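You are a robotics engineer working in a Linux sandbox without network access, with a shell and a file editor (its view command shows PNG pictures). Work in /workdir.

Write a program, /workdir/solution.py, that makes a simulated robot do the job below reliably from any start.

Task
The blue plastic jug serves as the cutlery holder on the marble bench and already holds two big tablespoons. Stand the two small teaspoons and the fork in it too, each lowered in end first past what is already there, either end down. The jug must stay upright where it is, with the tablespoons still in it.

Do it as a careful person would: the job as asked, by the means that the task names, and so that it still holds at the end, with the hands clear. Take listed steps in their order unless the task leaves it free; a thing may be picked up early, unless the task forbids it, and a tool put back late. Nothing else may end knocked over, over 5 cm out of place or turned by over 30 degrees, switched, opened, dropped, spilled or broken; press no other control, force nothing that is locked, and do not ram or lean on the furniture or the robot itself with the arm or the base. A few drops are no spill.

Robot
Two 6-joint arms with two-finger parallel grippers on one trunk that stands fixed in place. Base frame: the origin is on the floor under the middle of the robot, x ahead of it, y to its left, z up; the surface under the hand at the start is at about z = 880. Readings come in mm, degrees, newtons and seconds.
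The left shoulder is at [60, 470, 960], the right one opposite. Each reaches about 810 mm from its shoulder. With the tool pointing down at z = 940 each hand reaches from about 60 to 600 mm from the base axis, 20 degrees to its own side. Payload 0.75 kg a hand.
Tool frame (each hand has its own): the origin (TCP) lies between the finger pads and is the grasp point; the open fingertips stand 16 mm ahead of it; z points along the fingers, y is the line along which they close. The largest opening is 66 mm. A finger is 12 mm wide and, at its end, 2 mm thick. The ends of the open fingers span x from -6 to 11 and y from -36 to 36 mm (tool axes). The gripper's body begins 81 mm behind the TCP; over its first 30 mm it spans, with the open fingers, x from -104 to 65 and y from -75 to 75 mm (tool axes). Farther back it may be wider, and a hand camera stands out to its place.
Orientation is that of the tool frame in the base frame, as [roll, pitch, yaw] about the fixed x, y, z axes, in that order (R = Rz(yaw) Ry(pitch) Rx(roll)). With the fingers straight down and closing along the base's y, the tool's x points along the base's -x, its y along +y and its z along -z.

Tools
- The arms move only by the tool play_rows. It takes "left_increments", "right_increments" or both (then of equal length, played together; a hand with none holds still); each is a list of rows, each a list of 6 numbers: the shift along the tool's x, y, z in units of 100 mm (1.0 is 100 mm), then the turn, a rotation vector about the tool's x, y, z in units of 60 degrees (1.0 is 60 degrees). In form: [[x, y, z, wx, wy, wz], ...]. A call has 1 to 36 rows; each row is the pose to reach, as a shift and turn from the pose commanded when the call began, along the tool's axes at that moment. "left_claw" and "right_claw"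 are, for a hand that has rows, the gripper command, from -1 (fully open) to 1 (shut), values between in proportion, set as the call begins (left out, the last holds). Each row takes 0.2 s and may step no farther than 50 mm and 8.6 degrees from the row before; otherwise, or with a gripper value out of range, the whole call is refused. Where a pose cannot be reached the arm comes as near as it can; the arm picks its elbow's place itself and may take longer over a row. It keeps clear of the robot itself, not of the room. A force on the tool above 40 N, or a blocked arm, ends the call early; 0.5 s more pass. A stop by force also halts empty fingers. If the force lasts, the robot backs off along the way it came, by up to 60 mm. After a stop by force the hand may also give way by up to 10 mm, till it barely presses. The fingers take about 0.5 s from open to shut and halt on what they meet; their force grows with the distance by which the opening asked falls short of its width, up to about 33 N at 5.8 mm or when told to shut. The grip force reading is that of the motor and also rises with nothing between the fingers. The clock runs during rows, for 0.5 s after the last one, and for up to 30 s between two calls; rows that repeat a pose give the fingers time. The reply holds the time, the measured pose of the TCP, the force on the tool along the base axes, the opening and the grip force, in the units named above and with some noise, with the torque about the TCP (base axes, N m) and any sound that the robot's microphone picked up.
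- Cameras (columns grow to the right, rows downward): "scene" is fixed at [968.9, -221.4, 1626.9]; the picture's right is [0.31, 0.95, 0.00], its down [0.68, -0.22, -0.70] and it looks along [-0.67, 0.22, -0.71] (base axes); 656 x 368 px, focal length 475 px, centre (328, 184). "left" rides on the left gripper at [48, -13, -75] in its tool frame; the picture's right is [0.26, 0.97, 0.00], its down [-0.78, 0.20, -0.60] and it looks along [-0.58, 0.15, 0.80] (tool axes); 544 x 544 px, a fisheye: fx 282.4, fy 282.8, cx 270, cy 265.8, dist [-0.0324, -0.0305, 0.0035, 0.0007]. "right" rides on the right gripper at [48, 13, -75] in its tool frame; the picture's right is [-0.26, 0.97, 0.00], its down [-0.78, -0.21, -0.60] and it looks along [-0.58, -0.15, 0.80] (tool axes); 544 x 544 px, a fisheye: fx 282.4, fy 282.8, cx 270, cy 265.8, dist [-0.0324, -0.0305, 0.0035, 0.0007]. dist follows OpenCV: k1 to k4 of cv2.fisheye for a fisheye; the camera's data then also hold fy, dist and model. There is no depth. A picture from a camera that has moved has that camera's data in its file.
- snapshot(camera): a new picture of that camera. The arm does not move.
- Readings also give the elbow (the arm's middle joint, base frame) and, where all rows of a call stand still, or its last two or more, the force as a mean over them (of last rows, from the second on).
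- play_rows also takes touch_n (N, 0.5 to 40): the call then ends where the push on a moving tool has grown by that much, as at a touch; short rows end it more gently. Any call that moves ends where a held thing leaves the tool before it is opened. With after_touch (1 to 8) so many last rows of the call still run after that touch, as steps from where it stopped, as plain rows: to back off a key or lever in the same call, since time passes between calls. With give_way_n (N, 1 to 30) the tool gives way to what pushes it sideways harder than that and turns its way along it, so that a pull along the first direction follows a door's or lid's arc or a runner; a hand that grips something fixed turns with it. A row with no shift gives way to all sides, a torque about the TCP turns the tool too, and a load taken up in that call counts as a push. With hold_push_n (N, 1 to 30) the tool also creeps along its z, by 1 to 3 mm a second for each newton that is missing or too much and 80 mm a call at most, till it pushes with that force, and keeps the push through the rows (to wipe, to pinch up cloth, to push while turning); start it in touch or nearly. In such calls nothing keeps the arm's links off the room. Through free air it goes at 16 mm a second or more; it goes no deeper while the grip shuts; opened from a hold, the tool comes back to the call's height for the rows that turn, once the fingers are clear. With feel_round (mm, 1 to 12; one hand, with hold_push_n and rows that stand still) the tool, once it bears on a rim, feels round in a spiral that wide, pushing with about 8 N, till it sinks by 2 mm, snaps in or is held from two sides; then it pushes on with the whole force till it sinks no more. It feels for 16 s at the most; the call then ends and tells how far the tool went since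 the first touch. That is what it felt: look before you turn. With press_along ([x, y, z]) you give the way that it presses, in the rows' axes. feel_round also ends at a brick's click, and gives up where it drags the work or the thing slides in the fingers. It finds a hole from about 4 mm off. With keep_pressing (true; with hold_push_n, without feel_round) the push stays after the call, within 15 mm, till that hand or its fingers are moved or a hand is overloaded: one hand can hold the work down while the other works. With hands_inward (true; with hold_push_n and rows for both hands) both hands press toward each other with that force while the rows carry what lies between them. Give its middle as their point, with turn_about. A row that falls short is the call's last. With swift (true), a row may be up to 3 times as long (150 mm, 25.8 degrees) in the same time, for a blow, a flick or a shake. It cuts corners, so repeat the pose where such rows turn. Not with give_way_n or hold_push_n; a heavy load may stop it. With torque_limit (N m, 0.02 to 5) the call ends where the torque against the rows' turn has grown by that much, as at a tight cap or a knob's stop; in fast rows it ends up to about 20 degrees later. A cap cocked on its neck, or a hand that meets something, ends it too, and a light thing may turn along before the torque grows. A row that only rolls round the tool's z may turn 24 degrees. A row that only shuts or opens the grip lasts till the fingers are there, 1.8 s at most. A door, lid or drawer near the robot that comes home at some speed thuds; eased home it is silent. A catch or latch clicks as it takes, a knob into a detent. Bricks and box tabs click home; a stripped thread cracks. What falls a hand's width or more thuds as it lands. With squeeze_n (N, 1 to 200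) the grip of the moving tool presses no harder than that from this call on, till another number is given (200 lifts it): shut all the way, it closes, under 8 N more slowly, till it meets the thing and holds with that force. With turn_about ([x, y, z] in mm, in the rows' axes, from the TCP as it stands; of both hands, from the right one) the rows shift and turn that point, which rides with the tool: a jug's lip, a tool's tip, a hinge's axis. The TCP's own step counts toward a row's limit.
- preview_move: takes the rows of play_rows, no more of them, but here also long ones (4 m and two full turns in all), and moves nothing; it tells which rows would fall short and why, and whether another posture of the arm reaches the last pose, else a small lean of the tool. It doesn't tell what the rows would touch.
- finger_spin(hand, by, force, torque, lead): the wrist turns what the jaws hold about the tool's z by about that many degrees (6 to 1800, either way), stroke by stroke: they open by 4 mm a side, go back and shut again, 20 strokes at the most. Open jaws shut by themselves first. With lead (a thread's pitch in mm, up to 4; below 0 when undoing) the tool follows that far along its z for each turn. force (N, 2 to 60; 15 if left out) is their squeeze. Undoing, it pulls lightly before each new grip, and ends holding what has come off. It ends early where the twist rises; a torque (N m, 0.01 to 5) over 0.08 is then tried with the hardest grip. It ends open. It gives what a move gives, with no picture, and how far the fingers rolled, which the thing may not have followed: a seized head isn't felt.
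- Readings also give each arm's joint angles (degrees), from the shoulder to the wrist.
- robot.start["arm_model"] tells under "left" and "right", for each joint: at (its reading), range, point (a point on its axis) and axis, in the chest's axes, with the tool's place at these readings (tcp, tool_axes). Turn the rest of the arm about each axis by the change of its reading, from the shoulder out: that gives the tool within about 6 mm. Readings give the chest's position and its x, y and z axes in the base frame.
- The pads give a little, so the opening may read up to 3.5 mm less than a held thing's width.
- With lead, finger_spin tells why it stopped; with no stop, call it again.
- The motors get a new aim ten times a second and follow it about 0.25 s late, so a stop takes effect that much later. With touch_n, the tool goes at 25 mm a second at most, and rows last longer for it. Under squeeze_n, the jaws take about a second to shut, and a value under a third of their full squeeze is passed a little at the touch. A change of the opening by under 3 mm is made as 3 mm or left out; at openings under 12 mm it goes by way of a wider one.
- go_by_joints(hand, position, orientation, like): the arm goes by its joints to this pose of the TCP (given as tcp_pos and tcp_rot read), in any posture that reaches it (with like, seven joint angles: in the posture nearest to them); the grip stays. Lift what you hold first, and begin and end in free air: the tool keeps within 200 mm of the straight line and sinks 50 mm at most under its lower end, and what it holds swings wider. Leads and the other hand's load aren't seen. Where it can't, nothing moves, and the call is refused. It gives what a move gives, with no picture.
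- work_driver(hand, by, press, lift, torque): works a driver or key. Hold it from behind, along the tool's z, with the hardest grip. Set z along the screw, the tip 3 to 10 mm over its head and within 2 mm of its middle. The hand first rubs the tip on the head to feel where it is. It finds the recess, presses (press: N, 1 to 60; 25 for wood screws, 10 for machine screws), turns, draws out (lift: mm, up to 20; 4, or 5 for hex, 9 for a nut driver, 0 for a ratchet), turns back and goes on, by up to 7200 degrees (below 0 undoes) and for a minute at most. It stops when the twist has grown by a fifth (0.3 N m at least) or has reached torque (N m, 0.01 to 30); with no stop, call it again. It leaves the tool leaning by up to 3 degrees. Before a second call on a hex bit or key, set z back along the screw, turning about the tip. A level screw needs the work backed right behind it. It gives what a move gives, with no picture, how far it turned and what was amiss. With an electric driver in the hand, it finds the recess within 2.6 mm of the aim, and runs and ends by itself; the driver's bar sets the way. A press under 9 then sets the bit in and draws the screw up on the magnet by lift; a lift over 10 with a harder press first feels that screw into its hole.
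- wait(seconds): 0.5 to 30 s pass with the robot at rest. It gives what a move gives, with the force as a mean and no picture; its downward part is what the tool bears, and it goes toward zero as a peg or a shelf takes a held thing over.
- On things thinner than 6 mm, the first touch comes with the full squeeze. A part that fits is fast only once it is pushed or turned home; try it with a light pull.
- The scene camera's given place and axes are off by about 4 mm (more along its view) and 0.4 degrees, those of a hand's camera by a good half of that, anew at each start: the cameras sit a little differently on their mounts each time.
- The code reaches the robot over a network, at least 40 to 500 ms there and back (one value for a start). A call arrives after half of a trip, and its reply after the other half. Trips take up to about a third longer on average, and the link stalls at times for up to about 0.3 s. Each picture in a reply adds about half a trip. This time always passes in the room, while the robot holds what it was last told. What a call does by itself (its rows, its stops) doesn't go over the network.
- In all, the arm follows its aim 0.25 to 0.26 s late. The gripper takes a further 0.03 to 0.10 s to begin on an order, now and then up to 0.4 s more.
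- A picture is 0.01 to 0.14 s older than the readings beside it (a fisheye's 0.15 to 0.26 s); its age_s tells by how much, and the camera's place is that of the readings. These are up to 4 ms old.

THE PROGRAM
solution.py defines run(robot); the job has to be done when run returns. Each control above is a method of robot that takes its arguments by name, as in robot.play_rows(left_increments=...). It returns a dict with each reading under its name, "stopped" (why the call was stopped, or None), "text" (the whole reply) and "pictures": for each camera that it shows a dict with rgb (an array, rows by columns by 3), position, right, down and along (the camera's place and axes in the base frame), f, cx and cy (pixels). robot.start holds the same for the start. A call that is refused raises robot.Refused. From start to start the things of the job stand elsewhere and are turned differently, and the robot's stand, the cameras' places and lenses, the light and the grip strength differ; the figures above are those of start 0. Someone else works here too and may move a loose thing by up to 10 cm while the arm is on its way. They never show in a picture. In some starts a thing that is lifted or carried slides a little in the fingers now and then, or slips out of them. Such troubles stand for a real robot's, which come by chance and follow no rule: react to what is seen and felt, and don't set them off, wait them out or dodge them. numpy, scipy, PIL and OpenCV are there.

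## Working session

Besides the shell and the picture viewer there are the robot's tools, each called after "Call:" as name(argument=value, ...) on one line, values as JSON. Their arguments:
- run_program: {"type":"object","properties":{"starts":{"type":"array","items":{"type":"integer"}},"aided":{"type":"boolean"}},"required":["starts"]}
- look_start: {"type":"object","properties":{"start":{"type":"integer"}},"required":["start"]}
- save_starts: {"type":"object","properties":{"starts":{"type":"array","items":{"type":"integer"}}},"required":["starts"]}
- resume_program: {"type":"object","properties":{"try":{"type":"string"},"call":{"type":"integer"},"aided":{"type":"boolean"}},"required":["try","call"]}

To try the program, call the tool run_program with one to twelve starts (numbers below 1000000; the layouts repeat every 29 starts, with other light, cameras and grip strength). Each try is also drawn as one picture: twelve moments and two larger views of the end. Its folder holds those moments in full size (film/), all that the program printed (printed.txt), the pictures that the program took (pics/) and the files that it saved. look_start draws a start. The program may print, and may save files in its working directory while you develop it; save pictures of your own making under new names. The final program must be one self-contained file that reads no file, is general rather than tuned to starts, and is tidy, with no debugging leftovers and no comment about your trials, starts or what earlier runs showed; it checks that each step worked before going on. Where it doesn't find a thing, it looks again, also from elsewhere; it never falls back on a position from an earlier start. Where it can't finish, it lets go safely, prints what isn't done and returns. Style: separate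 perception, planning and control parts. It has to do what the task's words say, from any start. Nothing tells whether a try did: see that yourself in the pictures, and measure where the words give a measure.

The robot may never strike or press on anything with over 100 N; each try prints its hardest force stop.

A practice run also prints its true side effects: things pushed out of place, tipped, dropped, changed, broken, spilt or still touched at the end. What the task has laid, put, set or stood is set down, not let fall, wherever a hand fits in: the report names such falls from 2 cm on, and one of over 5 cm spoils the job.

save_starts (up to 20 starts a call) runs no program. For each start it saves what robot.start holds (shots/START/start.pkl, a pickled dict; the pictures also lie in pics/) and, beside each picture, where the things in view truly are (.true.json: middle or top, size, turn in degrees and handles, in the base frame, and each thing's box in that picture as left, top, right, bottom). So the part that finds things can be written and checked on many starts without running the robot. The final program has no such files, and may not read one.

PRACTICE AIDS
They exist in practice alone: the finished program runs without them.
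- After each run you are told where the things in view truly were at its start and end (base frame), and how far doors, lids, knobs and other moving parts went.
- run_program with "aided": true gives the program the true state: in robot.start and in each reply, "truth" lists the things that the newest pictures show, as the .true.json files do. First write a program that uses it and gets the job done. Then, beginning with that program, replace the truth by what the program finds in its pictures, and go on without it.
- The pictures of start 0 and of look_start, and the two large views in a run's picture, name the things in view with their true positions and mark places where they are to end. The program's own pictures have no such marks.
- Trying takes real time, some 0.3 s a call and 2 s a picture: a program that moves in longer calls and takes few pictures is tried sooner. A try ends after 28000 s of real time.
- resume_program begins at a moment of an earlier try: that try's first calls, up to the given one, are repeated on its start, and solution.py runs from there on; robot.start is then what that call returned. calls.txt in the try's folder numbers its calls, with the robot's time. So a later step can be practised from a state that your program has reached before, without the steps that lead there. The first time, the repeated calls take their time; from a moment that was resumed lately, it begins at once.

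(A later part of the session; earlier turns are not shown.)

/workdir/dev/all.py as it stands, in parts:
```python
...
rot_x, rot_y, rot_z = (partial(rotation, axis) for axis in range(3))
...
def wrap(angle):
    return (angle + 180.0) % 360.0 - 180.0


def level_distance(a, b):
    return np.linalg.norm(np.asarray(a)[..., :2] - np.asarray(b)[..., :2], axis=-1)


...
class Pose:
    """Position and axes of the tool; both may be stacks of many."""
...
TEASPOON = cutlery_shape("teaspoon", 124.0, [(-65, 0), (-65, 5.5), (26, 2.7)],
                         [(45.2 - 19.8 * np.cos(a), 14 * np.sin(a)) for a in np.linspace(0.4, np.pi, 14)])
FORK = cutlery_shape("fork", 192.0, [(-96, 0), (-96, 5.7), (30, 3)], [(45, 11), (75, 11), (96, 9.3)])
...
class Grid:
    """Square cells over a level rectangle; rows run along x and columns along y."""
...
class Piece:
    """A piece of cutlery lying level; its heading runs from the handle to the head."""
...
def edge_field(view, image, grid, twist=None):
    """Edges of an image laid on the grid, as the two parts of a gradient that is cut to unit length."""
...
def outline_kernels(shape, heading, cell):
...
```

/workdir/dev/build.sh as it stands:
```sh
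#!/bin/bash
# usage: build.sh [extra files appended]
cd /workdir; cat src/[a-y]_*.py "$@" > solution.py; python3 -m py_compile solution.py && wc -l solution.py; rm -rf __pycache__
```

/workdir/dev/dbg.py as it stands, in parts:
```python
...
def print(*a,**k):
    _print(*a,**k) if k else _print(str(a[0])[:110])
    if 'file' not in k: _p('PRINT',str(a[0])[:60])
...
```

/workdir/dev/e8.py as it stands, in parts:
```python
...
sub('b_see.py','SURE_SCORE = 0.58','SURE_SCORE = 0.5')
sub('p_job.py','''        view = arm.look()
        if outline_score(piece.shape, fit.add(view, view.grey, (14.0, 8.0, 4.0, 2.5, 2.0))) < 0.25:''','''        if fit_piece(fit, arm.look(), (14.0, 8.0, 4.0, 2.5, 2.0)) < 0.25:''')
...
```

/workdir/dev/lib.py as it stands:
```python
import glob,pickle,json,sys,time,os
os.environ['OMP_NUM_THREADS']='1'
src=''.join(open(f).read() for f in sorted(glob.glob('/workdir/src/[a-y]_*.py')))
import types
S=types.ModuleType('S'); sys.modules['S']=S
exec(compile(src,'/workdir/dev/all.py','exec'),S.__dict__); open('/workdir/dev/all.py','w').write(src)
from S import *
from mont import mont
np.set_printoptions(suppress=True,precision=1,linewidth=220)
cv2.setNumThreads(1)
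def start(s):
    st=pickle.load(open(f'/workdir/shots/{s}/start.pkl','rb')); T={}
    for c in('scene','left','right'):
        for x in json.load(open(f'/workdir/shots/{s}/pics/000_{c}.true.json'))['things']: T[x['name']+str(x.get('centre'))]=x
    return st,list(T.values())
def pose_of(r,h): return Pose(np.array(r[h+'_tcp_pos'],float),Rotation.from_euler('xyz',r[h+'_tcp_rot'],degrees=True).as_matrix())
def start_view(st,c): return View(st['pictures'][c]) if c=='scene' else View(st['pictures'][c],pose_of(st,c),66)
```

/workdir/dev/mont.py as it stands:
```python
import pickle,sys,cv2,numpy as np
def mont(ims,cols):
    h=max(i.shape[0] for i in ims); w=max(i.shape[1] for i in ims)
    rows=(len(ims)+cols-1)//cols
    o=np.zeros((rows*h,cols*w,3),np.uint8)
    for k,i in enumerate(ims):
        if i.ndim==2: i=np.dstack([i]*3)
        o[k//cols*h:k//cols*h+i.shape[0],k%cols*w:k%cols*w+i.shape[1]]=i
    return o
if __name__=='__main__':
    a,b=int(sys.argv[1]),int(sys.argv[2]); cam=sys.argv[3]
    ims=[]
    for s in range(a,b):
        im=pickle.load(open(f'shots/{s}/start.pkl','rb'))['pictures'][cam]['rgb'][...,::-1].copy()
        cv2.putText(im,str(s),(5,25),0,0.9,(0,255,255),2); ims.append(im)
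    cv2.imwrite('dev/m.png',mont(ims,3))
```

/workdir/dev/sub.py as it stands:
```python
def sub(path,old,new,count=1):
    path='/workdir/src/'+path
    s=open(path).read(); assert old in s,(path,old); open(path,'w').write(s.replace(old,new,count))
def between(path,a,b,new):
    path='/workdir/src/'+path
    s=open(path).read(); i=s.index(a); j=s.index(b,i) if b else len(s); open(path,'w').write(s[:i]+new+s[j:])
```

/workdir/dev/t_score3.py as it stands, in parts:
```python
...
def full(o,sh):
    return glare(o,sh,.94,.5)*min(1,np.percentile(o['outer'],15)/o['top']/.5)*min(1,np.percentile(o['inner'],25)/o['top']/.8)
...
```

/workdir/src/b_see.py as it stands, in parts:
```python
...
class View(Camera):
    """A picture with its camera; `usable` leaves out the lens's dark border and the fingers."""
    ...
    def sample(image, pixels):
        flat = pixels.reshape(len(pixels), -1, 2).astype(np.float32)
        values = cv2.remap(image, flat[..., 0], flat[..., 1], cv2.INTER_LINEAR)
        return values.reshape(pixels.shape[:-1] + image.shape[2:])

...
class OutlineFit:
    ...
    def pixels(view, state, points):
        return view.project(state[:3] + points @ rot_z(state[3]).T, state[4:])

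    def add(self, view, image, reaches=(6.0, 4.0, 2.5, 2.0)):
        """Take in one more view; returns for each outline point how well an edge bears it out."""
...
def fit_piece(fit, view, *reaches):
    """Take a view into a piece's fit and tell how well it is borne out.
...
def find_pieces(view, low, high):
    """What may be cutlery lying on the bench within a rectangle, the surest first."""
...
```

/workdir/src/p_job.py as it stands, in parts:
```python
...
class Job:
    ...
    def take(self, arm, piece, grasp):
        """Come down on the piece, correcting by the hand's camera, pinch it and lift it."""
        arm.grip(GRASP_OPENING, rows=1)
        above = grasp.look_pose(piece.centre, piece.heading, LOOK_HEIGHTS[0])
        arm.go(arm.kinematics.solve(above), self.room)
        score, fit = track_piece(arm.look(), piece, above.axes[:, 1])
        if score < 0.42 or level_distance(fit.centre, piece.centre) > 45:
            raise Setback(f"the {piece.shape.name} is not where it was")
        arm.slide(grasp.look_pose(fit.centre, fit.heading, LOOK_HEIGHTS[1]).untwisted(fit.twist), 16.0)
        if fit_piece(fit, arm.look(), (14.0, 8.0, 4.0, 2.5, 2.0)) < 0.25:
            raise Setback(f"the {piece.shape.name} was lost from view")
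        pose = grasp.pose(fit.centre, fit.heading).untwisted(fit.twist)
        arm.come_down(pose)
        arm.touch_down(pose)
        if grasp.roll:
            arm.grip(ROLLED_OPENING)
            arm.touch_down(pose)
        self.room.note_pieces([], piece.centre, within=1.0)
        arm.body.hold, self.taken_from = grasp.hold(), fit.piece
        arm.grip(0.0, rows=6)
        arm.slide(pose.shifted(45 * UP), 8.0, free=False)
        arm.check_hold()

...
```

View /workdir/dev/m.png

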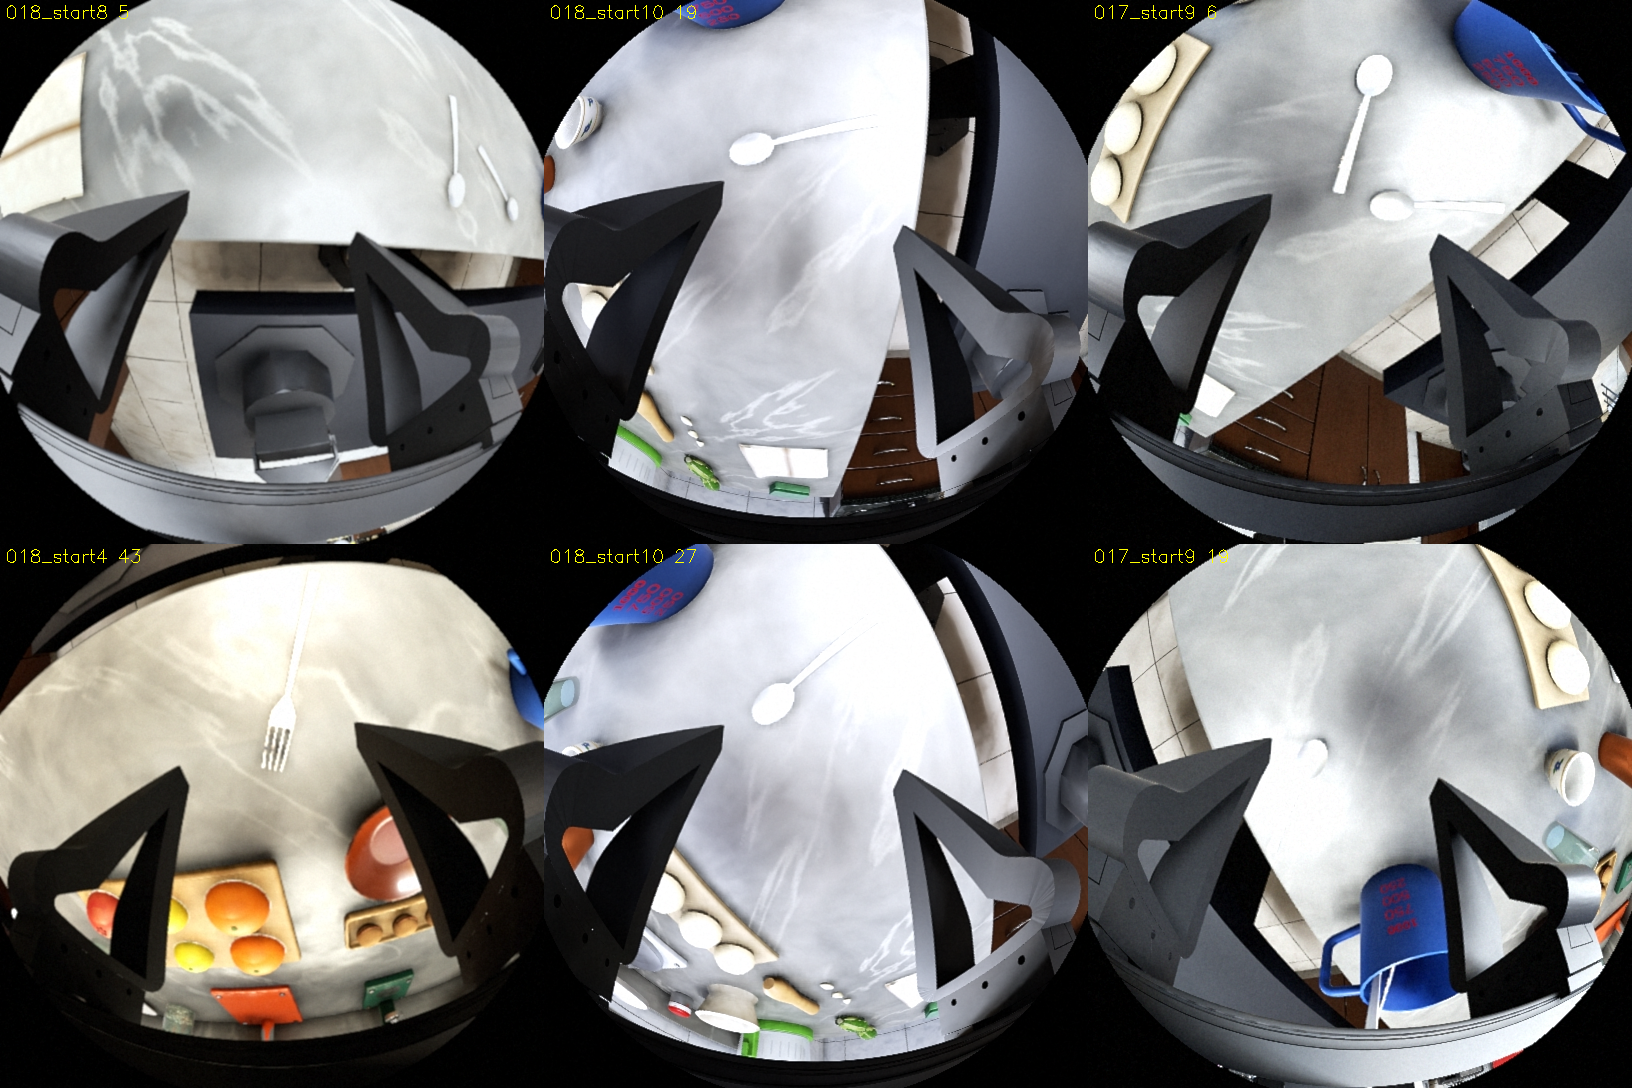

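```bash
cd /workdir/dev; cat sub.py; python3 - <<'EOF'
from sub import *
between('b_see.py','def fit_piece','def find_pieces','''def fit_piece(fit, view, *reaches):
    """Take a view into a piece's fit and tell how well it is borne out.

    The piece must be bright and on marble, and all of its parts must show.  Points that are hidden,
    or lost in a glare that is wider than a handle, count for a little.
    """
    shape, support = fit.shape, fit.add(view, view.grey, *reaches)
    shown = np.isfinite(support)
    if shown.sum() < 10:
        return 0.0
    points = shape.points + np.multiply.outer([-1.5, 2.5, 2.5], shape.normals)
    points[2, :, 1] += 6.0 * np.sign(shape.points[:, 1])
    inside, outside, beside = view.sample(view.grey, fit.pixels(view, fit.state, points)) / view.white
    support = np.where(shown, np.maximum(support, 0.4 * (np.minimum(outside, beside) > 0.93)), 0.3)
    by_part = [support[shape.parts == part].mean() for part in np.unique(shape.parts)]
    brightness = np.percentile(inside[shown], 30) / 0.8, np.percentile(outside[shown], 30) / 0.42
    return (0.6 * support.mean() + 0.4 * min(by_part)) * np.prod(np.minimum(brightness, 1.0))


''')
EOF
sed -n '/^def fit_piece/,/^def track/p' ../src/b_see.py | tail -25
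cat > t_one.py <<'EOF'
from lib import *
for a in sys.argv[1:]:
    if '_' in a: L=pickle.load(open(f'/workdir/runs/{a}/log.pkl','rb')); name=a; continue
    l=L[int(a)]; P=Pose(*l['pose']); v=View(l['pic'],P,l['width'])
    d=P.axes@rot_y(-13)[:,2]; target=v.position+d*(880-v.position[2])/d[2]
    T=[t for t in l['truth'] if t['name'] in('teaspoon','fork') and t['centre'][2]<890]
    print(name,a,[(t['name'][0],t['centre'][:2],wrap(t['yaw']+90)) for t in T if level_distance(t['centre'],target)<200],'|',' '.join(f'{p.shape.name[0]}({p.centre[0]:.0f},{p.centre[1]:.0f},{wrap(p.heading):.0f}){p.score:.2f}' for p in find_pieces(v,target-210,target+210)[:4]))
EOF
python3 t_one.py 018_start10 2 19 27 29 32 37 39 48 017_start9 2 6 19 018_start4 43 018_start7 48
```

```text
def sub(path,old,new,count=1):
    path='/workdir/src/'+path
    s=open(path).read(); assert old in s,(path,old); open(path,'w').write(s.replace(old,new,count))
def between(path,a,b,new):
    path='/workdir/src/'+path
    s=open(path).read(); i=s.index(a); j=s.index(b,i) if b else len(s); open(path,'w').write(s[:i]+new+s[j:])
    points = shape.points + np.multiply.outer([-1.5, 2.5, 2.5], shape.normals)
    points[2, :, 1] += 6.0 * np.sign(shape.points[:, 1])
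    inside, outside, beside = view.sample(view.grey, fit.pixels(view, fit.state, points)) / view.white
    support = np.where(shown, np.maximum(support, 0.4 * (np.minimum(outside, beside) > 0.93)), 0.3)
    by_part = [support[shape.parts == part].mean() for part in np.unique(shape.parts)]
    brightness = np.percentile(inside[shown], 30) / 0.8, np.percentile(outside[shown], 30) / 0.42
    return (0.6 * support.mean() + 0.4 * min(by_part)) * np.prod(np.minimum(brightness, 1.0))


def find_pieces(view, low, high):
    """What may be cutlery lying on the bench within a rectangle, the surest first."""
    grid = Grid(low, high, 1.6, BENCH_Z + PIECE_Z)
    edges = edge_field(view, view.grey, grid)
    found = []
    for shape in (TEASPOON, FORK):
        for guess in outline_guesses(edges, grid, shape, np.arange(0, 360, 3.0), 8):
            found.append(replace(guess, score=fit_piece(OutlineFit(guess, view.spread), view)))
    kept = []
    for piece in sorted(found, key=lambda p: -p.score):
        if all(np.median(other.distance(piece.spine())) > 8 for other in kept):
            kept.append(piece)
    return kept


def track_piece(view, piece, pitch_axis):
018_start10 2 [('t', [396.0, 202.0], 16.0), ('t', [535.0, 212.0], 75.0)] | t(532,223,72)0.82 t(716,344,84)0.43 t(684,285,-3)0.26 t(540,421,51)0.25
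018_start10 19 [('t', [396.0, 202.0], 16.0)] | t(393,212,12)0.59 f(293,180,-90)0.21 f(200,213,-90)0.04 t(241,280,90)0.03
018_start10 27 [('t', [396.0, 202.0], 16.0)] | t(393,211,15)0.55 f(246,294,87)0.48 f(293,265,-90)0.36 t(555,384,-141)0.23
018_start10 29 [('t', [396.0, 202.0], 16.0)] | t(392,209,15)0.55 f(293,270,-90)0.35 f(243,297,87)0.33 f(238,187,-93)0.01
018_start10 32 [('t', [396.0, 202.0], 16.0)] | t(244,339,90)0.24 f(196,208,90)0.05 f(241,265,87)0.01
018_start10 37 [('t', [396.0, 202.0], 16.0)] | t(393,210,15)0.55 f(246,291,87)0.48 f(292,261,-90)0.36 f(241,179,-93)0.01
018_start10 39 [('t', [396.0, 202.0], 16.0)] | f(244,290,87)0.47 f(292,267,-90)0.36 t(550,381,-141)0.23 t(506,379,-132)0.19
018_start10 48 [('t', [408.0, 213.0], 32.0)] | t(405,222,30)0.55 f(250,301,87)0.47 f(290,253,-90)0.32 f(628,366,-93)0.24
017_start9 2 [('t', [397.0, 311.0], 44.0), ('t', [481.0, 402.0], 173.0)] | t(478,393,174)0.57 f(322,385,-93)0.32 f(668,463,-87)0.28 t(601,431,-135)0.25
017_start9 6 [('t', [397.0, 311.0], 44.0), ('t', [500.0, 315.0], -64.0)] | t(495,306,-63)0.85 f(655,429,93)0.43 f(339,191,-93)0.28 t(587,428,-138)0.22
017_start9 19 [('t', [397.0, 311.0], 44.0)] | f(651,424,96)0.44 t(306,419,-93)0.37 f(573,466,54)0.25 t(565,411,-135)0.22
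018_start4 43 [('f', [342.0, -265.0], -23.0)] | t(255,-337,90)0.31 f(544,-351,-87)0.11 t(239,-452,-90)0.09 f(260,-252,-96)0.05
018_start7 48 [('f', [508.0, -187.0], -80.0)] | f(747,-92,93)0.26 t(698,-284,0)0.26 f(642,-363,90)0.17 t(666,-120,168)0.16
```

```bash
cd /workdir/dev; cat > t_g.py <<'EOF'
from lib import *
def guesses2(edges, grid, shape, headings, count, w):
    best = np.full(grid.points.shape[:2], -1.0, np.float32); best_heading = np.zeros_like(best)
    halves=[replace(shape,points=shape.points[m],normals=shape.normals[m]) for m in (shape.points[:,1]>0,shape.points[:,1]<0)]
    for heading in headings:
        a,b = (sum(cv2.filter2D(channel, -1, kernel, borderType=cv2.BORDER_CONSTANT) for channel, kernel in zip(edges, outline_kernels(h, heading, grid.cell))) for h in halves)
        score=(a+b)/2-w*np.abs(a-b)/2
        best_heading[score > best] = heading
        best = np.maximum(best, score)
    peaks = np.argwhere((best == cv2.dilate(best, np.ones((13, 13), np.uint8))) & (best > 0.05))
    peaks = sorted(map(tuple, peaks), key=lambda peak: -best[peak])[:count]
    return [Piece(shape, grid.points[p].copy(), float(best_heading[p]), float(best[p])) for p in peaks]
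for a in sys.argv[1:]:
    if '_' in a: L=pickle.load(open(f'/workdir/runs/{a}/log.pkl','rb')); name=a; continue
    l=L[int(a)]; P=Pose(*l['pose']); v=View(l['pic'],P,l['width'])
    d=P.axes@rot_y(-13)[:,2]; target=v.position+d*(880-v.position[2])/d[2]
    T=[t for t in l['truth'] if t['name'] in('teaspoon','fork') and t['centre'][2]<890 and level_distance(t['centre'],target)<170]
    grid = Grid(target-210, target+210, 1.6, 884.); edges = edge_field(v, v.grey, grid)
    for t in T:
      o=f'{name} {a} {t["name"]}'
      for w in(0,.5,1):
        t0=time.time(); G=guesses2(edges,grid,FORK if t['name']=='fork' else TEASPOON,np.arange(0,360,3.),60,w)
        m=[(i,round(p.score,2)) for i,p in enumerate(G) if level_distance(p.centre,t['centre'])<25 and abs(wrap(p.heading-t['yaw']-90))<15]
        o+=f' | {m[:1]} 8th {G[7].score:.2f}'
      print(o,f'{time.time()-t0:.1f}')
EOF
python3 t_g.py 018_start10 2 19 27 32 39 017_start9 2 6 19 018_start4 43 018_start7 48 017_start0 37 018_start3 2
```

```text
018_start10 2 teaspoon | [(15, 0.27)] 8th 0.34 | [(13, 0.23)] 8th 0.32 | [(14, 0.22)] 8th 0.33 1.4
018_start10 2 teaspoon | [(0, 0.83)] 8th 0.34 | [(0, 0.82)] 8th 0.32 | [(0, 0.81)] 8th 0.33 1.4
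018_start10 19 teaspoon | [(3, 0.53)] 8th 0.36 | [(3, 0.51)] 8th 0.26 | [(3, 0.51)] 8th 0.26 1.4
018_start10 27 teaspoon | [(6, 0.43)] 8th 0.41 | [(6, 0.41)] 8th 0.38 | [(7, 0.4)] 8th 0.40 1.4
018_start10 32 teaspoon | [(8, 0.49)] 8th 0.52 | [(9, 0.47)] 8th 0.48 | [(8, 0.46)] 8th 0.47 1.4
018_start10 39 teaspoon | [(10, 0.37)] 8th 0.38 | [(9, 0.36)] 8th 0.37 | [(7, 0.36)] 8th 0.36 1.4
017_start9 2 teaspoon | [] 8th 0.39 | [] 8th 0.37 | [] 8th 0.37 1.4
017_start9 2 teaspoon | [(0, 0.63)] 8th 0.39 | [(0, 0.57)] 8th 0.37 | [(0, 0.51)] 8th 0.37 1.4
017_start9 6 teaspoon | [(8, 0.41)] 8th 0.42 | [(6, 0.38)] 8th 0.37 | [(8, 0.35)] 8th 0.36 1.4
017_start9 6 teaspoon | [(0, 0.84)] 8th 0.42 | [(0, 0.83)] 8th 0.37 | [(0, 0.82)] 8th 0.36 1.4
017_start9 19 teaspoon | [] 8th 0.40 | [] 8th 0.32 | [] 8th 0.30 1.4
018_start4 43 fork | [(9, 0.37)] 8th 0.40 | [(4, 0.27)] 8th 0.26 | [] 8th 0.24 1.4
018_start7 48 fork | [(16, 0.28)] 8th 0.35 | [(12, 0.27)] 8th 0.38 | [(13, 0.26)] 8th 0.38 1.4
017_start0 37 fork | [] 8th 0.38 | [] 8th 0.32 | [] 8th 0.32 1.4
018_start3 2 teaspoon | [(12, 0.33)] 8th 0.40 | [(13, 0.32)] 8th 0.38 | [(12, 0.32)] 8th 0.35 1.4
018_start3 2 teaspoon | [(0, 0.88)] 8th 0.40 | [(0, 0.87)] 8th 0.38 | [(0, 0.86)] 8th 0.35 1.5
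```

```bash
cd /workdir/dev; python3 - <<'EOF'
from sub import *
sub('b_see.py','np.arange(0, 360, 3.0), 8)','np.arange(0, 360, 3.0), 16)')
EOF
cat > t_nadir2.py <<'EOF'
import pickle,numpy as np
O=pickle.load(open('/tmp/a.pkl','rb'))+pickle.load(open('/tmp/b.pkl','rb'))
T=sorted([o for o in O if o[0]=='T'],key=lambda o:o[1]); F=sorted([o for o in O if o[0]=='F'],key=lambda o:-o[1])
print(len(T),np.percentile([o[1] for o in T],[2,5,10,25,50,75]).round(2))
for o in T[:14]: print('T %.2f'%o[1],o[2:5],'%.0f'%o[5])
for o in F[:14]: print('F %.2f'%o[1],o[2:5],'%.0f'%o[5],o[6])
EOF
time (python3 t_nadir.py /tmp/a.pkl 017 018_start0 018_start1  &  python3 t_nadir.py /tmp/b.pkl 018_start3 018_start4 018_start6 018_start7 018_start8; wait); python3 t_nadir2.py; cat t_find.py
```

```text
111 [0.   0.43 0.51 0.56 0.64 0.79]
T 0.00 ('017_start0', 37, 'fork') 163
T 0.00 ('017_start9', 2, 'teaspoon') 134
T 0.00 ('017_start9', 19, 'teaspoon') 96
T 0.00 ('018_start7', 7, 'teaspoon') 162
T 0.00 ('018_start7', 48, 'fork') 149
T 0.43 ('018_start3', 2, 'teaspoon') 168
T 0.43 ('018_start7', 49, 'fork') 119
T 0.49 ('018_start10', 2, 'teaspoon') 133
T 0.50 ('018_start4', 32, 'fork') 10
T 0.50 ('018_start4', 37, 'fork') 27
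T 0.51 ('018_start4', 42, 'fork') 146
T 0.51 ('018_start4', 41, 'fork') 26
T 0.52 ('018_start10', 39, 'teaspoon') 28
T 0.53 ('018_start4', 43, 'fork') 34
F 0.73 ('018_start8', 5, 'teaspoon') 17 [381.0, 324.0, 884.0]
F 0.73 ('018_start8', 23, 'teaspoon') 17 [383.0, 324.0, 884.0]
F 0.49 ('018_start10', 46, 'fork') 161 [247.0, 300.0, 884.0]
F 0.48 ('018_start10', 37, 'fork') 139 [246.0, 291.0, 884.0]
F 0.48 ('018_start10', 27, 'fork') 140 [246.0, 294.0, 884.0]
F 0.48 ('017_start0', 38, 'teaspoon') 16 [488.0, -329.0, 884.0]
F 0.47 ('018_start10', 39, 'fork') 139 [244.0, 290.0, 884.0]
F 0.47 ('018_start10', 48, 'fork') 159 [250.0, 301.0, 884.0]
F 0.45 ('017_start5', 41, 'fork') 999 [774.0, 383.0, 884.0]
F 0.45 ('018_start3', 49, 'fork') 1 [380.0, -107.0, 884.0]
F 0.44 ('017_start9', 19, 'fork') 218 [651.0, 424.0, 884.0]
F 0.43 ('018_start10', 40, 'fork') 385 [237.0, 557.0, 884.0]
F 0.43 ('017_start9', 6, 'fork') 190 [655.0, 429.0, 884.0]
F 0.43 ('018_start10', 2, 'teaspoon') 178 [716.0, 344.0, 884.0]
from lib import *
def ev(s,v,T,tag,res):
    lo,hi=((200,-450),(650,560)) if not v.on_hand else (np.maximum(v.position[:2]-[300,300],(180,-600)),np.minimum(v.position[:2]+[300,300],(700,640)))
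    P=find_pieces(v,lo,hi); used=set()
    for t in T:
        if t['name'] in('teaspoon','fork'):
            sh=TEASPOON if t['name']=='teaspoon' else FORK
            tp=Piece(sh,np.array(t['centre']),t['yaw']+90); vis=v.shows(v.project(tp.spine())).mean()
            m=[i for i,p in enumerate(P) if p.shape is sh and level_distance(p.centre,t['centre'])<45 and abs(wrap(p.heading-t['yaw']-90))<20]
            if m: used.add(m[0])
            if vis>.95: res.append(('T',round(P[m[0]].score,2) if m else 0,s,tag,t['name'][0],round(np.linalg.norm(v.position-t['centre']))))
    for p in [p for i,p in enumerate(P) if i not in used][:1]: res.append(('F',round(p.score,2),s,tag,p.shape.name[0],p.centre[:2].round().tolist()))
def summary(res):
    T=sorted([r for r in res if r[0]=='T'],key=lambda r:r[1]); F=sorted([r for r in res if r[0]=='F'],key=lambda r:-r[1])
    print('true',len(T),np.percentile([r[1] for r in T],[5,10,25,50,75]).round(2).tolist(),'false',np.percentile([r[1] for r in F],[50,75,90,100]).round(2).tolist())
    f=lambda L:' '.join(str([float(r[1]),*r[2:]]).replace(' ','').replace("'",'') for r in L)
    print(f(T[:14])); print(f(F[:8]))
if __name__=='__main__':
  res=[]
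  if sys.argv[1]=='runs':
    for d in ('008_start0','008_start2','009_start15'):
        log=pickle.load(open(f'../runs/{d}/log.pkl','rb')); T=start(int(d.split('start')[1]))[1]
        for i,r in enumerate(log):
            if r['cam']!='scene': ev(d[4:],View(r['pic'],r['pose'],66),T,r['tag']+str(i),res)
  else:
    for s in range(int(sys.argv[2]),int(sys.argv[3])):
      st,T=start(s)
      for c in sys.argv[1].split(','): ev(s,start_view(st,c),T,c[0],res)
  summary(res)
real	3m19.646s
user	6m16.566s
sys	0m0.506s
```

```bash
cd /workdir/dev; time (python3 t_find.py scene 0 15 > /tmp/a.txt & python3 t_find.py scene 15 29 > /tmp/b.txt; wait); cat /tmp/a.txt /tmp/b.txt
```

```text
true 45 [0.0, 0.0, 0.46, 0.57, 0.67] false [0.29, 0.34, 0.35, 0.38]
[0.0,0,s,t,1045] [0.0,2,s,f,1136] [0.0,5,s,t,1481] [0.0,7,s,f,1434] [0.0,8,s,f,1043] [0.0,12,s,f,1004] [0.33,1,s,t,1290] [0.4,5,s,t,1490] [0.44,1,s,t,1287] [0.44,14,s,t,874] [0.45,7,s,t,1078] [0.46,2,s,t,821] [0.46,4,s,f,1025] [0.48,10,s,t,1019]
[0.38,9,s,t,[584.0,-45.0]] [0.35,8,s,t,[536.0,-101.0]] [0.35,13,s,t,[478.0,518.0]] [0.35,14,s,t,[461.0,-164.0]] [0.33,3,s,t,[259.0,-76.0]] [0.33,7,s,t,[504.0,-164.0]] [0.33,12,s,f,[346.0,-277.0]] [0.29,4,s,t,[582.0,-346.0]]
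true 42 [0.0, 0.0, 0.38, 0.59, 0.73] false [0.26, 0.31, 0.34, 0.45]
[0.0,15,s,t,1101] [0.0,19,s,f,1005] [0.0,21,s,f,1365] [0.0,22,s,t,1089] [0.0,23,s,t,942] [0.0,24,s,f,1006] [0.25,15,s,t,1045] [0.26,17,s,t,1029] [0.28,18,s,t,1003] [0.36,22,s,t,1052] [0.38,17,s,t,1123] [0.4,20,s,t,1385] [0.4,20,s,t,1238] [0.41,28,s,t,1017]
[0.45,23,s,t,[453.0,168.0]] [0.34,24,s,f,[262.0,-229.0]] [0.33,21,s,f,[614.0,-298.0]] [0.32,20,s,f,[589.0,356.0]] [0.29,15,s,t,[522.0,-125.0]] [0.29,25,s,f,[613.0,-332.0]] [0.27,27,s,t,[622.0,360.0]] [0.26,22,s,t,[629.0,352.0]]
real	1m0.444s
user	1m55.134s
sys	0m0.268s
```

```bash
cd /workdir; python3 - <<'EOF'
import sys; sys.path.insert(0,'dev')
from sub import *
sub('p_job.py','score < 0.42','score < 0.4')
EOF
dev/build.sh dev/dbg.py; cat dev/tr.sh
```

```text
1727 solution.py
#!/bin/bash
# compact trace: tr.sh run [extra exclusion pattern]
cut -c1-190 /workdir/runs/$1/trace.txt | grep -v "find_pieces\|set_sectors\|track_piece\|mid #\|PRINT A\|new_side${2:+\|$2}" | sed 's/array(//g; s/, *\[[^[]*$//; s/  */ /g; s/\[ /[/g'
```

Call:
run_program(starts=[8,11,12,13,14,15,16,17,18,19], aided=true)

```text
start 8: the program ran to its end; ended at 391 s after 233 calls; force stops 0; side effects: none; picture: runs/019_start8/film.png
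truly, at the start (base frame, mm): teaspoon middle [413.0, 310.0, 883.0], turned 96.0 degrees; teaspoon middle [390.0, 218.0, 883.0], turned 145.0 degrees; fork middle [471.0, -228.0, 884.0], turned 59.0 degrees; tablespoon middle [404.0, 51.0, 964.0], turned -7.0 degrees; measuring jug middle [415.0, 44.0, 945.0], turned 71.0 degrees; tablespoon middle [417.0, 61.0, 971.0], turned 62.0 degrees; coffee cup middle [640.0, 146.0, 906.0], turned 90.0 degrees; dough ball middle [670.0, 325.0, 909.0], turned 90.0 degrees; arak glass middle [640.0, 46.0, 921.0], turned 90.0 degrees; tea glass middle [640.0, -34.0, 924.0], turned 90.0 degrees; dough ball middle [670.0, 400.0, 909.0], turned 90.0 degrees; dough board middle [670.0, 400.0, 886.0], turned -90.0 degrees; clay dish middle [660.0, -172.0, 899.0], turned 90.0 degrees; dough ball middle [670.0, 475.0, 909.0], turned 90.0 degrees
truly, at the end (base frame, mm): teaspoon middle [424.0, 40.0, 939.0], turned 82.0 degrees; jug top [407.0, 21.0, 884.0], turned 71.0 degrees; teaspoon middle [413.0, -16.0, 946.0], turned 24.0 degrees; fork middle [443.0, 13.0, 976.0], turned -97.0 degrees; pomegranate half middle [623.0, -515.0, 916.0], turned 90.0 degrees; lemon half middle [623.0, -420.0, 911.0], turned 90.0 degrees; orange half middle [623.0, -325.0, 915.0], turned 90.0 degrees
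truly, parts that move: left bowl cupboard door turns from 0 (shut) to 100 (open) degrees: 0 at the start, 0 to 0 on the way, 0 at the end
A teaspoon stands in the jug.
A teaspoon stands in the jug.
A fork stands in the jug.
All three are in the jug.

start 11: the program ran to its end; ended at 479 s after 320 calls; force stops 0; side effects: spoon was pushed out of place; picture: runs/019_start11/film.png
truly, at the start (base frame, mm): teaspoon middle [312.0, 170.0, 883.0], turned -1.0 degrees; teaspoon middle [526.0, 313.0, 883.0], turned 49.0 degrees; fork middle [524.0, -221.0, 884.0], turned -1.0 degrees; tablespoon middle [440.0, 43.0, 971.0], turned -128.0 degrees; measuring jug middle [445.0, 59.0, 945.0], turned -118.0 degrees; tablespoon middle [455.0, 50.0, 964.0], turned 163.0 degrees; coffee cup middle [610.0, 180.0, 906.0], turned 90.0 degrees; tea glass middle [610.0, 0.0, 924.0], turned 90.0 degrees; arak glass middle [610.0, 80.0, 921.0], turned 90.0 degrees; clay dish middle [630.0, -138.0, 899.0], turned 90.0 degrees; dough ball middle [670.0, 325.0, 909.0], turned 90.0 degrees
truly, at the end (base frame, mm): teaspoon middle [464.0, 83.0, 928.0], turned 18.0 degrees; jug top [459.0, 84.0, 884.0], turned -119.0 degrees; teaspoon middle [460.0, 86.0, 929.0], turned 49.0 degrees; fork middle [471.0, 66.0, 968.0], turned 174.0 degrees; pomegranate half middle [623.0, -515.0, 916.0], turned 90.0 degrees; lemon half middle [623.0, -420.0, 911.0], turned 90.0 degrees; dough cloth middle [418.0, 792.0, 883.0], its own corners [[328.0, 871.0, 881.0], [328.0, 864.0, 883.0], [333.0, 865.0, 884.0], [339.0, 868.0, 886.0]], 27% lying open
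A teaspoon stands in the jug.
A teaspoon stands in the jug.
A fork stands in the jug.
All three are in the jug.

start 12: the program ran to its end; ended at 402 s after 261 calls; force stops 0; side effects: none; picture: runs/019_start12/film.png
truly, at the start (base frame, mm): teaspoon middle [361.0, 259.0, 883.0], turned 173.0 degrees; jug top [414.0, 99.0, 884.0], turned -58.0 degrees; teaspoon middle [464.0, 293.0, 883.0], turned -150.0 degrees; fork middle [415.0, -232.0, 884.0], turned 15.0 degrees; tablespoon middle [438.0, 66.0, 971.0], turned -67.0 degrees; measuring jug middle [427.0, 78.0, 945.0], turned -58.0 degrees; tablespoon middle [439.0, 82.0, 964.0], turned -136.0 degrees; coffee cup middle [620.0, 180.0, 906.0], turned 90.0 degrees; tea glass middle [620.0, 0.0, 924.0], turned 90.0 degrees; dough ball middle [720.0, 325.0, 909.0], turned 90.0 degrees; arak glass middle [620.0, 80.0, 921.0], turned 90.0 degrees; dough ball middle [720.0, 400.0, 909.0], turned 90.0 degrees; dough board middle [720.0, 400.0, 886.0], turned -90.0 degrees; dough ball middle [720.0, 475.0, 909.0], turned 90.0 degrees; clay dish middle [640.0, -138.0, 899.0], turned 90.0 degrees
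truly, at the end (base frame, mm): teaspoon middle [444.0, 127.0, 946.0], turned 132.0 degrees; jug top [414.0, 99.0, 884.0], turned -58.0 degrees; teaspoon middle [407.0, 114.0, 935.0], turned -25.0 degrees; fork middle [387.0, 63.0, 979.0], turned 142.0 degrees
truly, parts that move: left bowl cupboard door turns from 0 (shut) to 100 (open) degrees: 0 at the start, 0 to 0 on the way, 0 at the end
A teaspoon stands in the jug.
A teaspoon stands in the jug.
Setback: the fork is not in the fingers.
A fork stands in the jug.
All three are in the jug.

start 13: the program ran to its end; ended at 426 s after 276 calls; force stops 0; side effects: none; picture: runs/019_start13/film.png
truly, at the start (base frame, mm): teaspoon middle [319.0, 316.0, 883.0], turned -16.0 degrees; teaspoon middle [374.0, 206.0, 883.0], turned -100.0 degrees; fork middle [384.0, -260.0, 884.0], turned -67.0 degrees; tablespoon middle [432.0, 57.0, 971.0], turned -114.0 degrees; measuring jug middle [433.0, 73.0, 945.0], turned -105.0 degrees; tablespoon middle [444.0, 68.0, 964.0], turned 177.0 degrees; dough ball middle [670.0, 350.0, 909.0], turned 90.0 degrees; dough ball middle [670.0, 275.0, 909.0], turned 90.0 degrees; dough ball middle [670.0, 425.0, 909.0], turned 90.0 degrees; dough board middle [670.0, 350.0, 886.0], turned -90.0 degrees; coffee cup middle [640.0, 183.0, 906.0], turned 90.0 degrees; tea glass middle [640.0, 3.0, 924.0], turned 90.0 degrees; arak glass middle [640.0, 83.0, 921.0], turned 90.0 degrees; clay dish middle [660.0, -135.0, 899.0], turned 90.0 degrees; wooden pestle middle [673.0, 606.0, 899.0], turned -166.0 degrees
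truly, at the end (base frame, mm): teaspoon middle [449.0, 130.0, 945.0], turned 153.0 degrees; jug top [439.0, 97.0, 884.0], turned -105.0 degrees; teaspoon middle [459.0, 82.0, 938.0], turned 89.0 degrees; fork middle [482.0, 88.0, 979.0], turned -94.0 degrees; dough cloth middle [418.0, 742.0, 883.0], its own corners [[328.0, 821.0, 881.0], [328.0, 814.0, 883.0], [333.0, 815.0, 884.0], [339.0, 818.0, 886.0]], 27% lying open; lemon half middle [623.0, -470.0, 911.0], turned 90.0 degrees; pomegranate half middle [623.0, -565.0, 916.0], turned 90.0 degrees; orange half middle [623.0, -375.0, 915.0], turned 90.0 degrees
truly, parts that move: left bowl cupboard door turns from 0 (shut) to 100 (open) degrees: 0 at the start, 0 to 0 on the way, 0 at the end
A teaspoon stands in the jug.
A teaspoon stands in the jug.
A fork stands in the jug.
All three are in the jug.

start 14: the program ran to its end; ended at 413 s after 272 calls; force stops 0; side effects: none; picture: runs/019_start14/film.png
truly, at the start (base frame, mm): teaspoon middle [417.0, 223.0, 883.0], turned -29.0 degrees; teaspoon middle [514.0, 193.0, 883.0], turned 161.0 degrees; fork middle [451.0, -264.0, 884.0], turned 162.0 degrees; tablespoon middle [408.0, -36.0, 971.0], turned 171.0 degrees; tablespoon middle [422.0, -44.0, 964.0], turned 102.0 degrees; measuring jug middle [424.0, -32.0, 945.0], turned -179.0 degrees; tea glass middle [632.0, -50.0, 924.0], turned 90.0 degrees; coffee cup middle [632.0, 130.0, 906.0], turned 90.0 degrees; arak glass middle [632.0, 30.0, 921.0], turned 90.0 degrees; clay dish middle [652.0, -188.0, 899.0], turned 90.0 degrees; dough ball middle [620.0, 275.0, 909.0], turned 90.0 degrees; orange half middle [573.0, -375.0, 915.0], turned 90.0 degrees
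truly, at the end (base frame, mm): teaspoon middle [418.0, -15.0, 943.0], turned -150.0 degrees; jug top [447.0, -30.0, 884.0], turned 180.0 degrees; teaspoon middle [430.0, -55.0, 941.0], turned -8.0 degrees; fork middle [448.0, 12.0, 978.0], turned 9.0 degrees; lemon half middle [573.0, -470.0, 911.0], turned 90.0 degrees; pomegranate half middle [573.0, -565.0, 916.0], turned 90.0 degrees; orange half middle [573.0, -375.0, 915.0], turned 90.0 degrees; dough cloth middle [369.0, 742.0, 883.0], its own corners [[278.0, 821.0, 881.0], [278.0, 814.0, 883.0], [283.0, 814.0, 884.0], [289.0, 818.0, 886.0]], 27% lying open; garlic clove middle [551.0, 597.0, 886.0], turned 154.0 degrees; garlic clove middle [552.0, 648.0, 886.0], turned 122.0 degrees; dough ball middle [620.0, 425.0, 909.0], turned 90.0 degrees; fruit board middle [620.0, -470.0, 888.0], turned -90.0 degrees; dough ball middle [620.0, 350.0, 909.0], turned 90.0 degrees; garlic clove middle [549.0, 692.0, 886.0], turned 89.0 degrees; wooden pestle middle [623.0, 606.0, 899.0], turned -166.0 degrees
truly, parts that move: dough press ram slides from 0 (shut) to 86 (open) mm: -0 at the start, -0 to -0 on the way, -0 at the end
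A teaspoon stands in the jug.
A teaspoon stands in the jug.
A fork stands in the jug.
All three are in the jug.

start 15: the program ran to its end; ended at 324 s after 228 calls; force stops 0; side effects: none; picture: runs/019_start15/film.png
truly, at the start (base frame, mm): teaspoon middle [407.0, 312.0, 883.0], turned 174.0 degrees; jug top [409.0, 17.0, 884.0], turned -44.0 degrees; teaspoon middle [520.0, 288.0, 883.0], turned -24.0 degrees; fork middle [392.0, -231.0, 884.0], turned -47.0 degrees; measuring jug middle [427.0, 0.0, 945.0], turned -44.0 degrees; tablespoon middle [441.0, -9.0, 971.0], turned -54.0 degrees; tablespoon middle [437.0, 6.0, 964.0], turned -123.0 degrees; coffee cup middle [604.0, 180.0, 906.0], turned 90.0 degrees; tea glass middle [604.0, 0.0, 924.0], turned 90.0 degrees; dough ball middle [670.0, 325.0, 909.0], turned 90.0 degrees; arak glass middle [604.0, 80.0, 921.0], turned 90.0 degrees; dough ball middle [670.0, 400.0, 909.0], turned 90.0 degrees; dough board middle [670.0, 400.0, 886.0], turned -90.0 degrees; clay dish middle [624.0, -138.0, 899.0], turned 90.0 degrees; dough ball middle [670.0, 475.0, 909.0], turned 90.0 degrees
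truly, at the end (base frame, mm): teaspoon middle [438.0, 32.0, 945.0], turned 108.0 degrees; jug top [409.0, 17.0, 884.0], turned -44.0 degrees; teaspoon middle [407.0, 20.0, 927.0], turned -24.0 degrees; fork middle [377.0, 43.0, 978.0], turned 29.0 degrees; pomegranate half middle [623.0, -515.0, 916.0], turned 90.0 degrees; lemon half middle [623.0, -420.0, 911.0], turned 90.0 degrees; orange half middle [623.0, -325.0, 915.0], turned 90.0 degrees; dough cloth middle [419.0, 792.0, 883.0], its own corners [[328.0, 871.0, 881.0], [328.0, 864.0, 883.0], [333.0, 864.0, 884.0], [339.0, 868.0, 886.0]], 27% lying open
A teaspoon stands in the jug.
A teaspoon stands in the jug.
A fork stands in the jug.
All three are in the jug.

start 16: the program ran to its end; ended at 320 s after 226 calls; force stops 0; side effects: none; picture: runs/019_start16/film.png
truly, at the start (base frame, mm): teaspoon middle [297.0, 271.0, 883.0], turned -160.0 degrees; jug top [324.0, -2.0, 884.0], turned 3.0 degrees; teaspoon middle [490.0, 229.0, 883.0], turned 93.0 degrees; fork middle [311.0, -287.0, 884.0], turned 172.0 degrees; measuring jug middle [349.0, -1.0, 945.0], turned 3.0 degrees; tablespoon middle [351.0, 12.0, 964.0], turned -75.0 degrees; tablespoon middle [365.0, 4.0, 971.0], turned -6.0 degrees; coffee cup middle [501.0, 130.0, 906.0], turned 90.0 degrees; tea glass middle [501.0, -50.0, 924.0], turned 90.0 degrees; arak glass middle [501.0, 30.0, 921.0], turned 90.0 degrees; clay dish middle [521.0, -188.0, 899.0], turned 90.0 degrees; dough ball middle [620.0, 275.0, 909.0], turned 90.0 degrees; dough ball middle [620.0, 350.0, 909.0], turned 90.0 degrees; dough board middle [620.0, 350.0, 886.0], turned -90.0 degrees; walnut middle [661.0, -118.0, 900.0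], turned 90.0 degrees; walnut middle [661.0, -170.0, 900.0], turned 110.0 degrees
truly, at the end (base frame, mm): teaspoon middle [350.0, -19.0, 941.0], turned 4.0 degrees; jug top [324.0, -2.0, 884.0], turned 3.0 degrees; teaspoon middle [290.0, -13.0, 944.0], turned -33.0 degrees; fork middle [312.0, 39.0, 978.0], turned -161.0 degrees; lemon half middle [573.0, -470.0, 911.0], turned 90.0 degrees; pomegranate half middle [573.0, -565.0, 916.0], turned 90.0 degrees; orange half middle [573.0, -375.0, 915.0], turned 90.0 degrees; dough cloth middle [369.0, 742.0, 883.0], its own corners [[278.0, 821.0, 881.0], [278.0, 814.0, 883.0], [283.0, 814.0, 884.0], [289.0, 818.0, 886.0]], 27% lying open; garlic clove middle [552.0, 648.0, 886.0], turned 122.0 degrees; fruit board middle [620.0, -470.0, 888.0], turned -90.0 degrees; dough ball middle [620.0, 350.0, 909.0], turned 90.0 degrees; garlic clove middle [549.0, 692.0, 886.0], turned 89.0 degrees
truly, parts that move: dough press ram slides from 0 (shut) to 86 (open) mm: -0 at the start, -0 to -0 on the way, -0 at the end
A teaspoon stands in the jug.
A teaspoon stands in the jug.
A fork stands in the jug.
All three are in the jug.

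start 17: the program ran to its end; ended at 452 s after 260 calls; force stops 0; side effects: none; picture: runs/019_start17/film.png
truly, at the start (base frame, mm): teaspoon middle [285.0, 339.0, 883.0], turned 103.0 degrees; jug top [332.0, 40.0, 884.0], turned -174.0 degrees; teaspoon middle [461.0, 298.0, 883.0], turned -95.0 degrees; fork middle [312.0, -279.0, 884.0], turned 91.0 degrees; tablespoon middle [295.0, 34.0, 969.0], turned 177.0 degrees; measuring jug middle [308.0, 38.0, 945.0], turned -174.0 degrees; tablespoon middle [308.0, 25.0, 963.0], turned 100.0 degrees; tea glass middle [556.0, 0.0, 924.0], turned 90.0 degrees; arak glass middle [556.0, 80.0, 921.0], turned 90.0 degrees; clay dish middle [576.0, -138.0, 899.0], turned 90.0 degrees; coffee cup middle [556.0, 180.0, 906.0], turned 90.0 degrees; dough ball middle [620.0, 325.0, 909.0], turned 90.0 degrees; dough ball middle [620.0, 400.0, 909.0], turned 90.0 degrees; dough board middle [620.0, 400.0, 886.0], turned -90.0 degrees; dough ball middle [620.0, 475.0, 909.0], turned 90.0 degrees
truly, at the end (base frame, mm): teaspoon middle [357.0, 57.0, 944.0], turned 120.0 degrees; jug top [332.0, 40.0, 884.0], turned -174.0 degrees; teaspoon middle [357.0, 18.0, 945.0], turned 48.0 degrees; fork middle [333.0, 84.0, 979.0], turned -176.0 degrees; pomegranate half middle [573.0, -515.0, 916.0], turned 90.0 degrees; lemon half middle [573.0, -420.0, 911.0], turned 90.0 degrees; orange half middle [573.0, -325.0, 915.0], turned 90.0 degrees; dough ball middle [620.0, 475.0, 909.0], turned 90.0 degrees; dough ball middle [620.0, 400.0, 909.0], turned 90.0 degrees; dough cloth middle [369.0, 792.0, 883.0], its own corners [[278.0, 871.0, 881.0], [278.0, 864.0, 883.0], [283.0, 864.0, 884.0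], [289.0, 868.0, 886.0]], 27% lying open; dough board middle [620.0, 400.0, 886.0], turned -90.0 degrees; fruit board middle [620.0, -420.0, 888.0], turned -90.0 degrees; dough ball middle [620.0, 325.0, 909.0], turned 90.0 degrees
A teaspoon stands in the jug.
A teaspoon stands in the jug.
Setback: the fork is not in the fingers.
Setback: the fork was lost from view.
Setback: the fork was lost from view.
A fork stands in the jug.
All three are in the jug.

start 18: the program ran to its end; ended at 385 s after 276 calls; force stops 0; side effects: none; picture: runs/019_start18/film.png
truly, at the start (base frame, mm): teaspoon middle [379.0, 238.0, 883.0], turned 74.0 degrees; jug top [363.0, 81.0, 884.0], turned 84.0 degrees; teaspoon middle [532.0, 409.0, 883.0], turned -146.0 degrees; fork middle [358.0, -107.0, 884.0], turned 40.0 degrees; pomegranate half middle [623.0, -465.0, 916.0], turned 90.0 degrees; lemon half middle [623.0, -370.0, 911.0], turned 90.0 degrees; tablespoon middle [364.0, 122.0, 971.0], turned 74.0 degrees; dough ball middle [670.0, 375.0, 909.0], turned 90.0 degrees; orange half middle [623.0, -275.0, 915.0], turned 90.0 degrees; coffee cup middle [640.0, 264.0, 906.0], turned 90.0 degrees; dough ball middle [670.0, 450.0, 909.0], turned 90.0 degrees; fruit board middle [670.0, -370.0, 888.0], turned -90.0 degrees; measuring jug middle [366.0, 105.0, 945.0], turned 84.0 degrees; tablespoon middle [354.0, 110.0, 964.0], turned 5.0 degrees; dough board middle [670.0, 450.0, 886.0], turned -90.0 degrees; pomegranate half middle [717.0, -465.0, 916.0], turned 90.0 degrees
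truly, at the end (base frame, mm): teaspoon middle [342.0, 54.0, 945.0], turned -46.0 degrees; jug top [363.0, 81.0, 884.0], turned 84.0 degrees; teaspoon middle [393.0, 80.0, 944.0], turned 101.0 degrees; fork middle [365.0, 44.0, 976.0], turned -174.0 degrees; pomegranate half middle [623.0, -465.0, 916.0], turned 90.0 degrees; tablespoon middle [365.0, 122.0, 971.0], turned 65.0 degrees; lemon half middle [623.0, -370.0, 911.0], turned 90.0 degrees; tablespoon middle [355.0, 112.0, 966.0], turned -15.0 degrees; measuring jug middle [366.0, 106.0, 945.0], turned 84.0 degrees
truly, parts that move: dough press ram slides from 0 (shut) to 86 (open) mm: -0 at the start, -0 to -0 on the way, -0 at the end
A teaspoon stands in the jug.
A teaspoon stands in the jug.
A fork stands in the jug.
All three are in the jug.

start 19: the program ran to its end; ended at 953 s after 614 calls; force stops 0; side effects: none; picture: runs/019_start19/film.png
truly, at the start (base frame, mm): teaspoon middle [398.0, 327.0, 883.0], turned 7.0 degrees; teaspoon middle [488.0, 328.0, 883.0], turned -43.0 degrees; fork middle [420.0, -134.0, 884.0], turned -24.0 degrees; measuring jug middle [445.0, 103.0, 945.0], turned -117.0 degrees; tablespoon middle [440.0, 87.0, 971.0], turned -127.0 degrees; tablespoon middle [454.0, 95.0, 964.0], turned 164.0 degrees; pomegranate half middle [673.0, -465.0, 916.0], turned 90.0 degrees; lemon half middle [673.0, -370.0, 911.0], turned 90.0 degrees; orange half middle [673.0, -275.0, 915.0], turned 90.0 degrees; coffee cup middle [619.0, 230.0, 906.0], turned 90.0 degrees; fruit board middle [720.0, -370.0, 888.0], turned -90.0 degrees; arak glass middle [619.0, 130.0, 921.0], turned 90.0 degrees; pomegranate half middle [767.0, -465.0,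 916.0], turned 90.0 degrees; lemon half middle [767.0, -370.0, 911.0], turned 90.0 degrees; tea glass middle [619.0, 50.0, 924.0], turned 90.0 degrees; drinking glass middle [790.0, -584.0, 933.0], turned 90.0 degrees
truly, at the end (base frame, mm): teaspoon middle [475.0, 155.0, 945.0], turned 138.0 degrees; jug top [456.0, 125.0, 884.0], turned -117.0 degrees; teaspoon middle [470.0, 100.0, 940.0], turned 63.0 degrees; fork middle [446.0, 171.0, 980.0], turned -168.0 degrees
truly, parts that move: dough press ram slides from 0 (shut) to 86 (open) mm: -0 at the start, -0 to -0 on the way, -0 at the end
A teaspoon stands in the jug.
Setback: the teaspoon does not show in the jug.
A fork stands in the jug.
Not seen to stand in the jug: 1 teaspoon.
```

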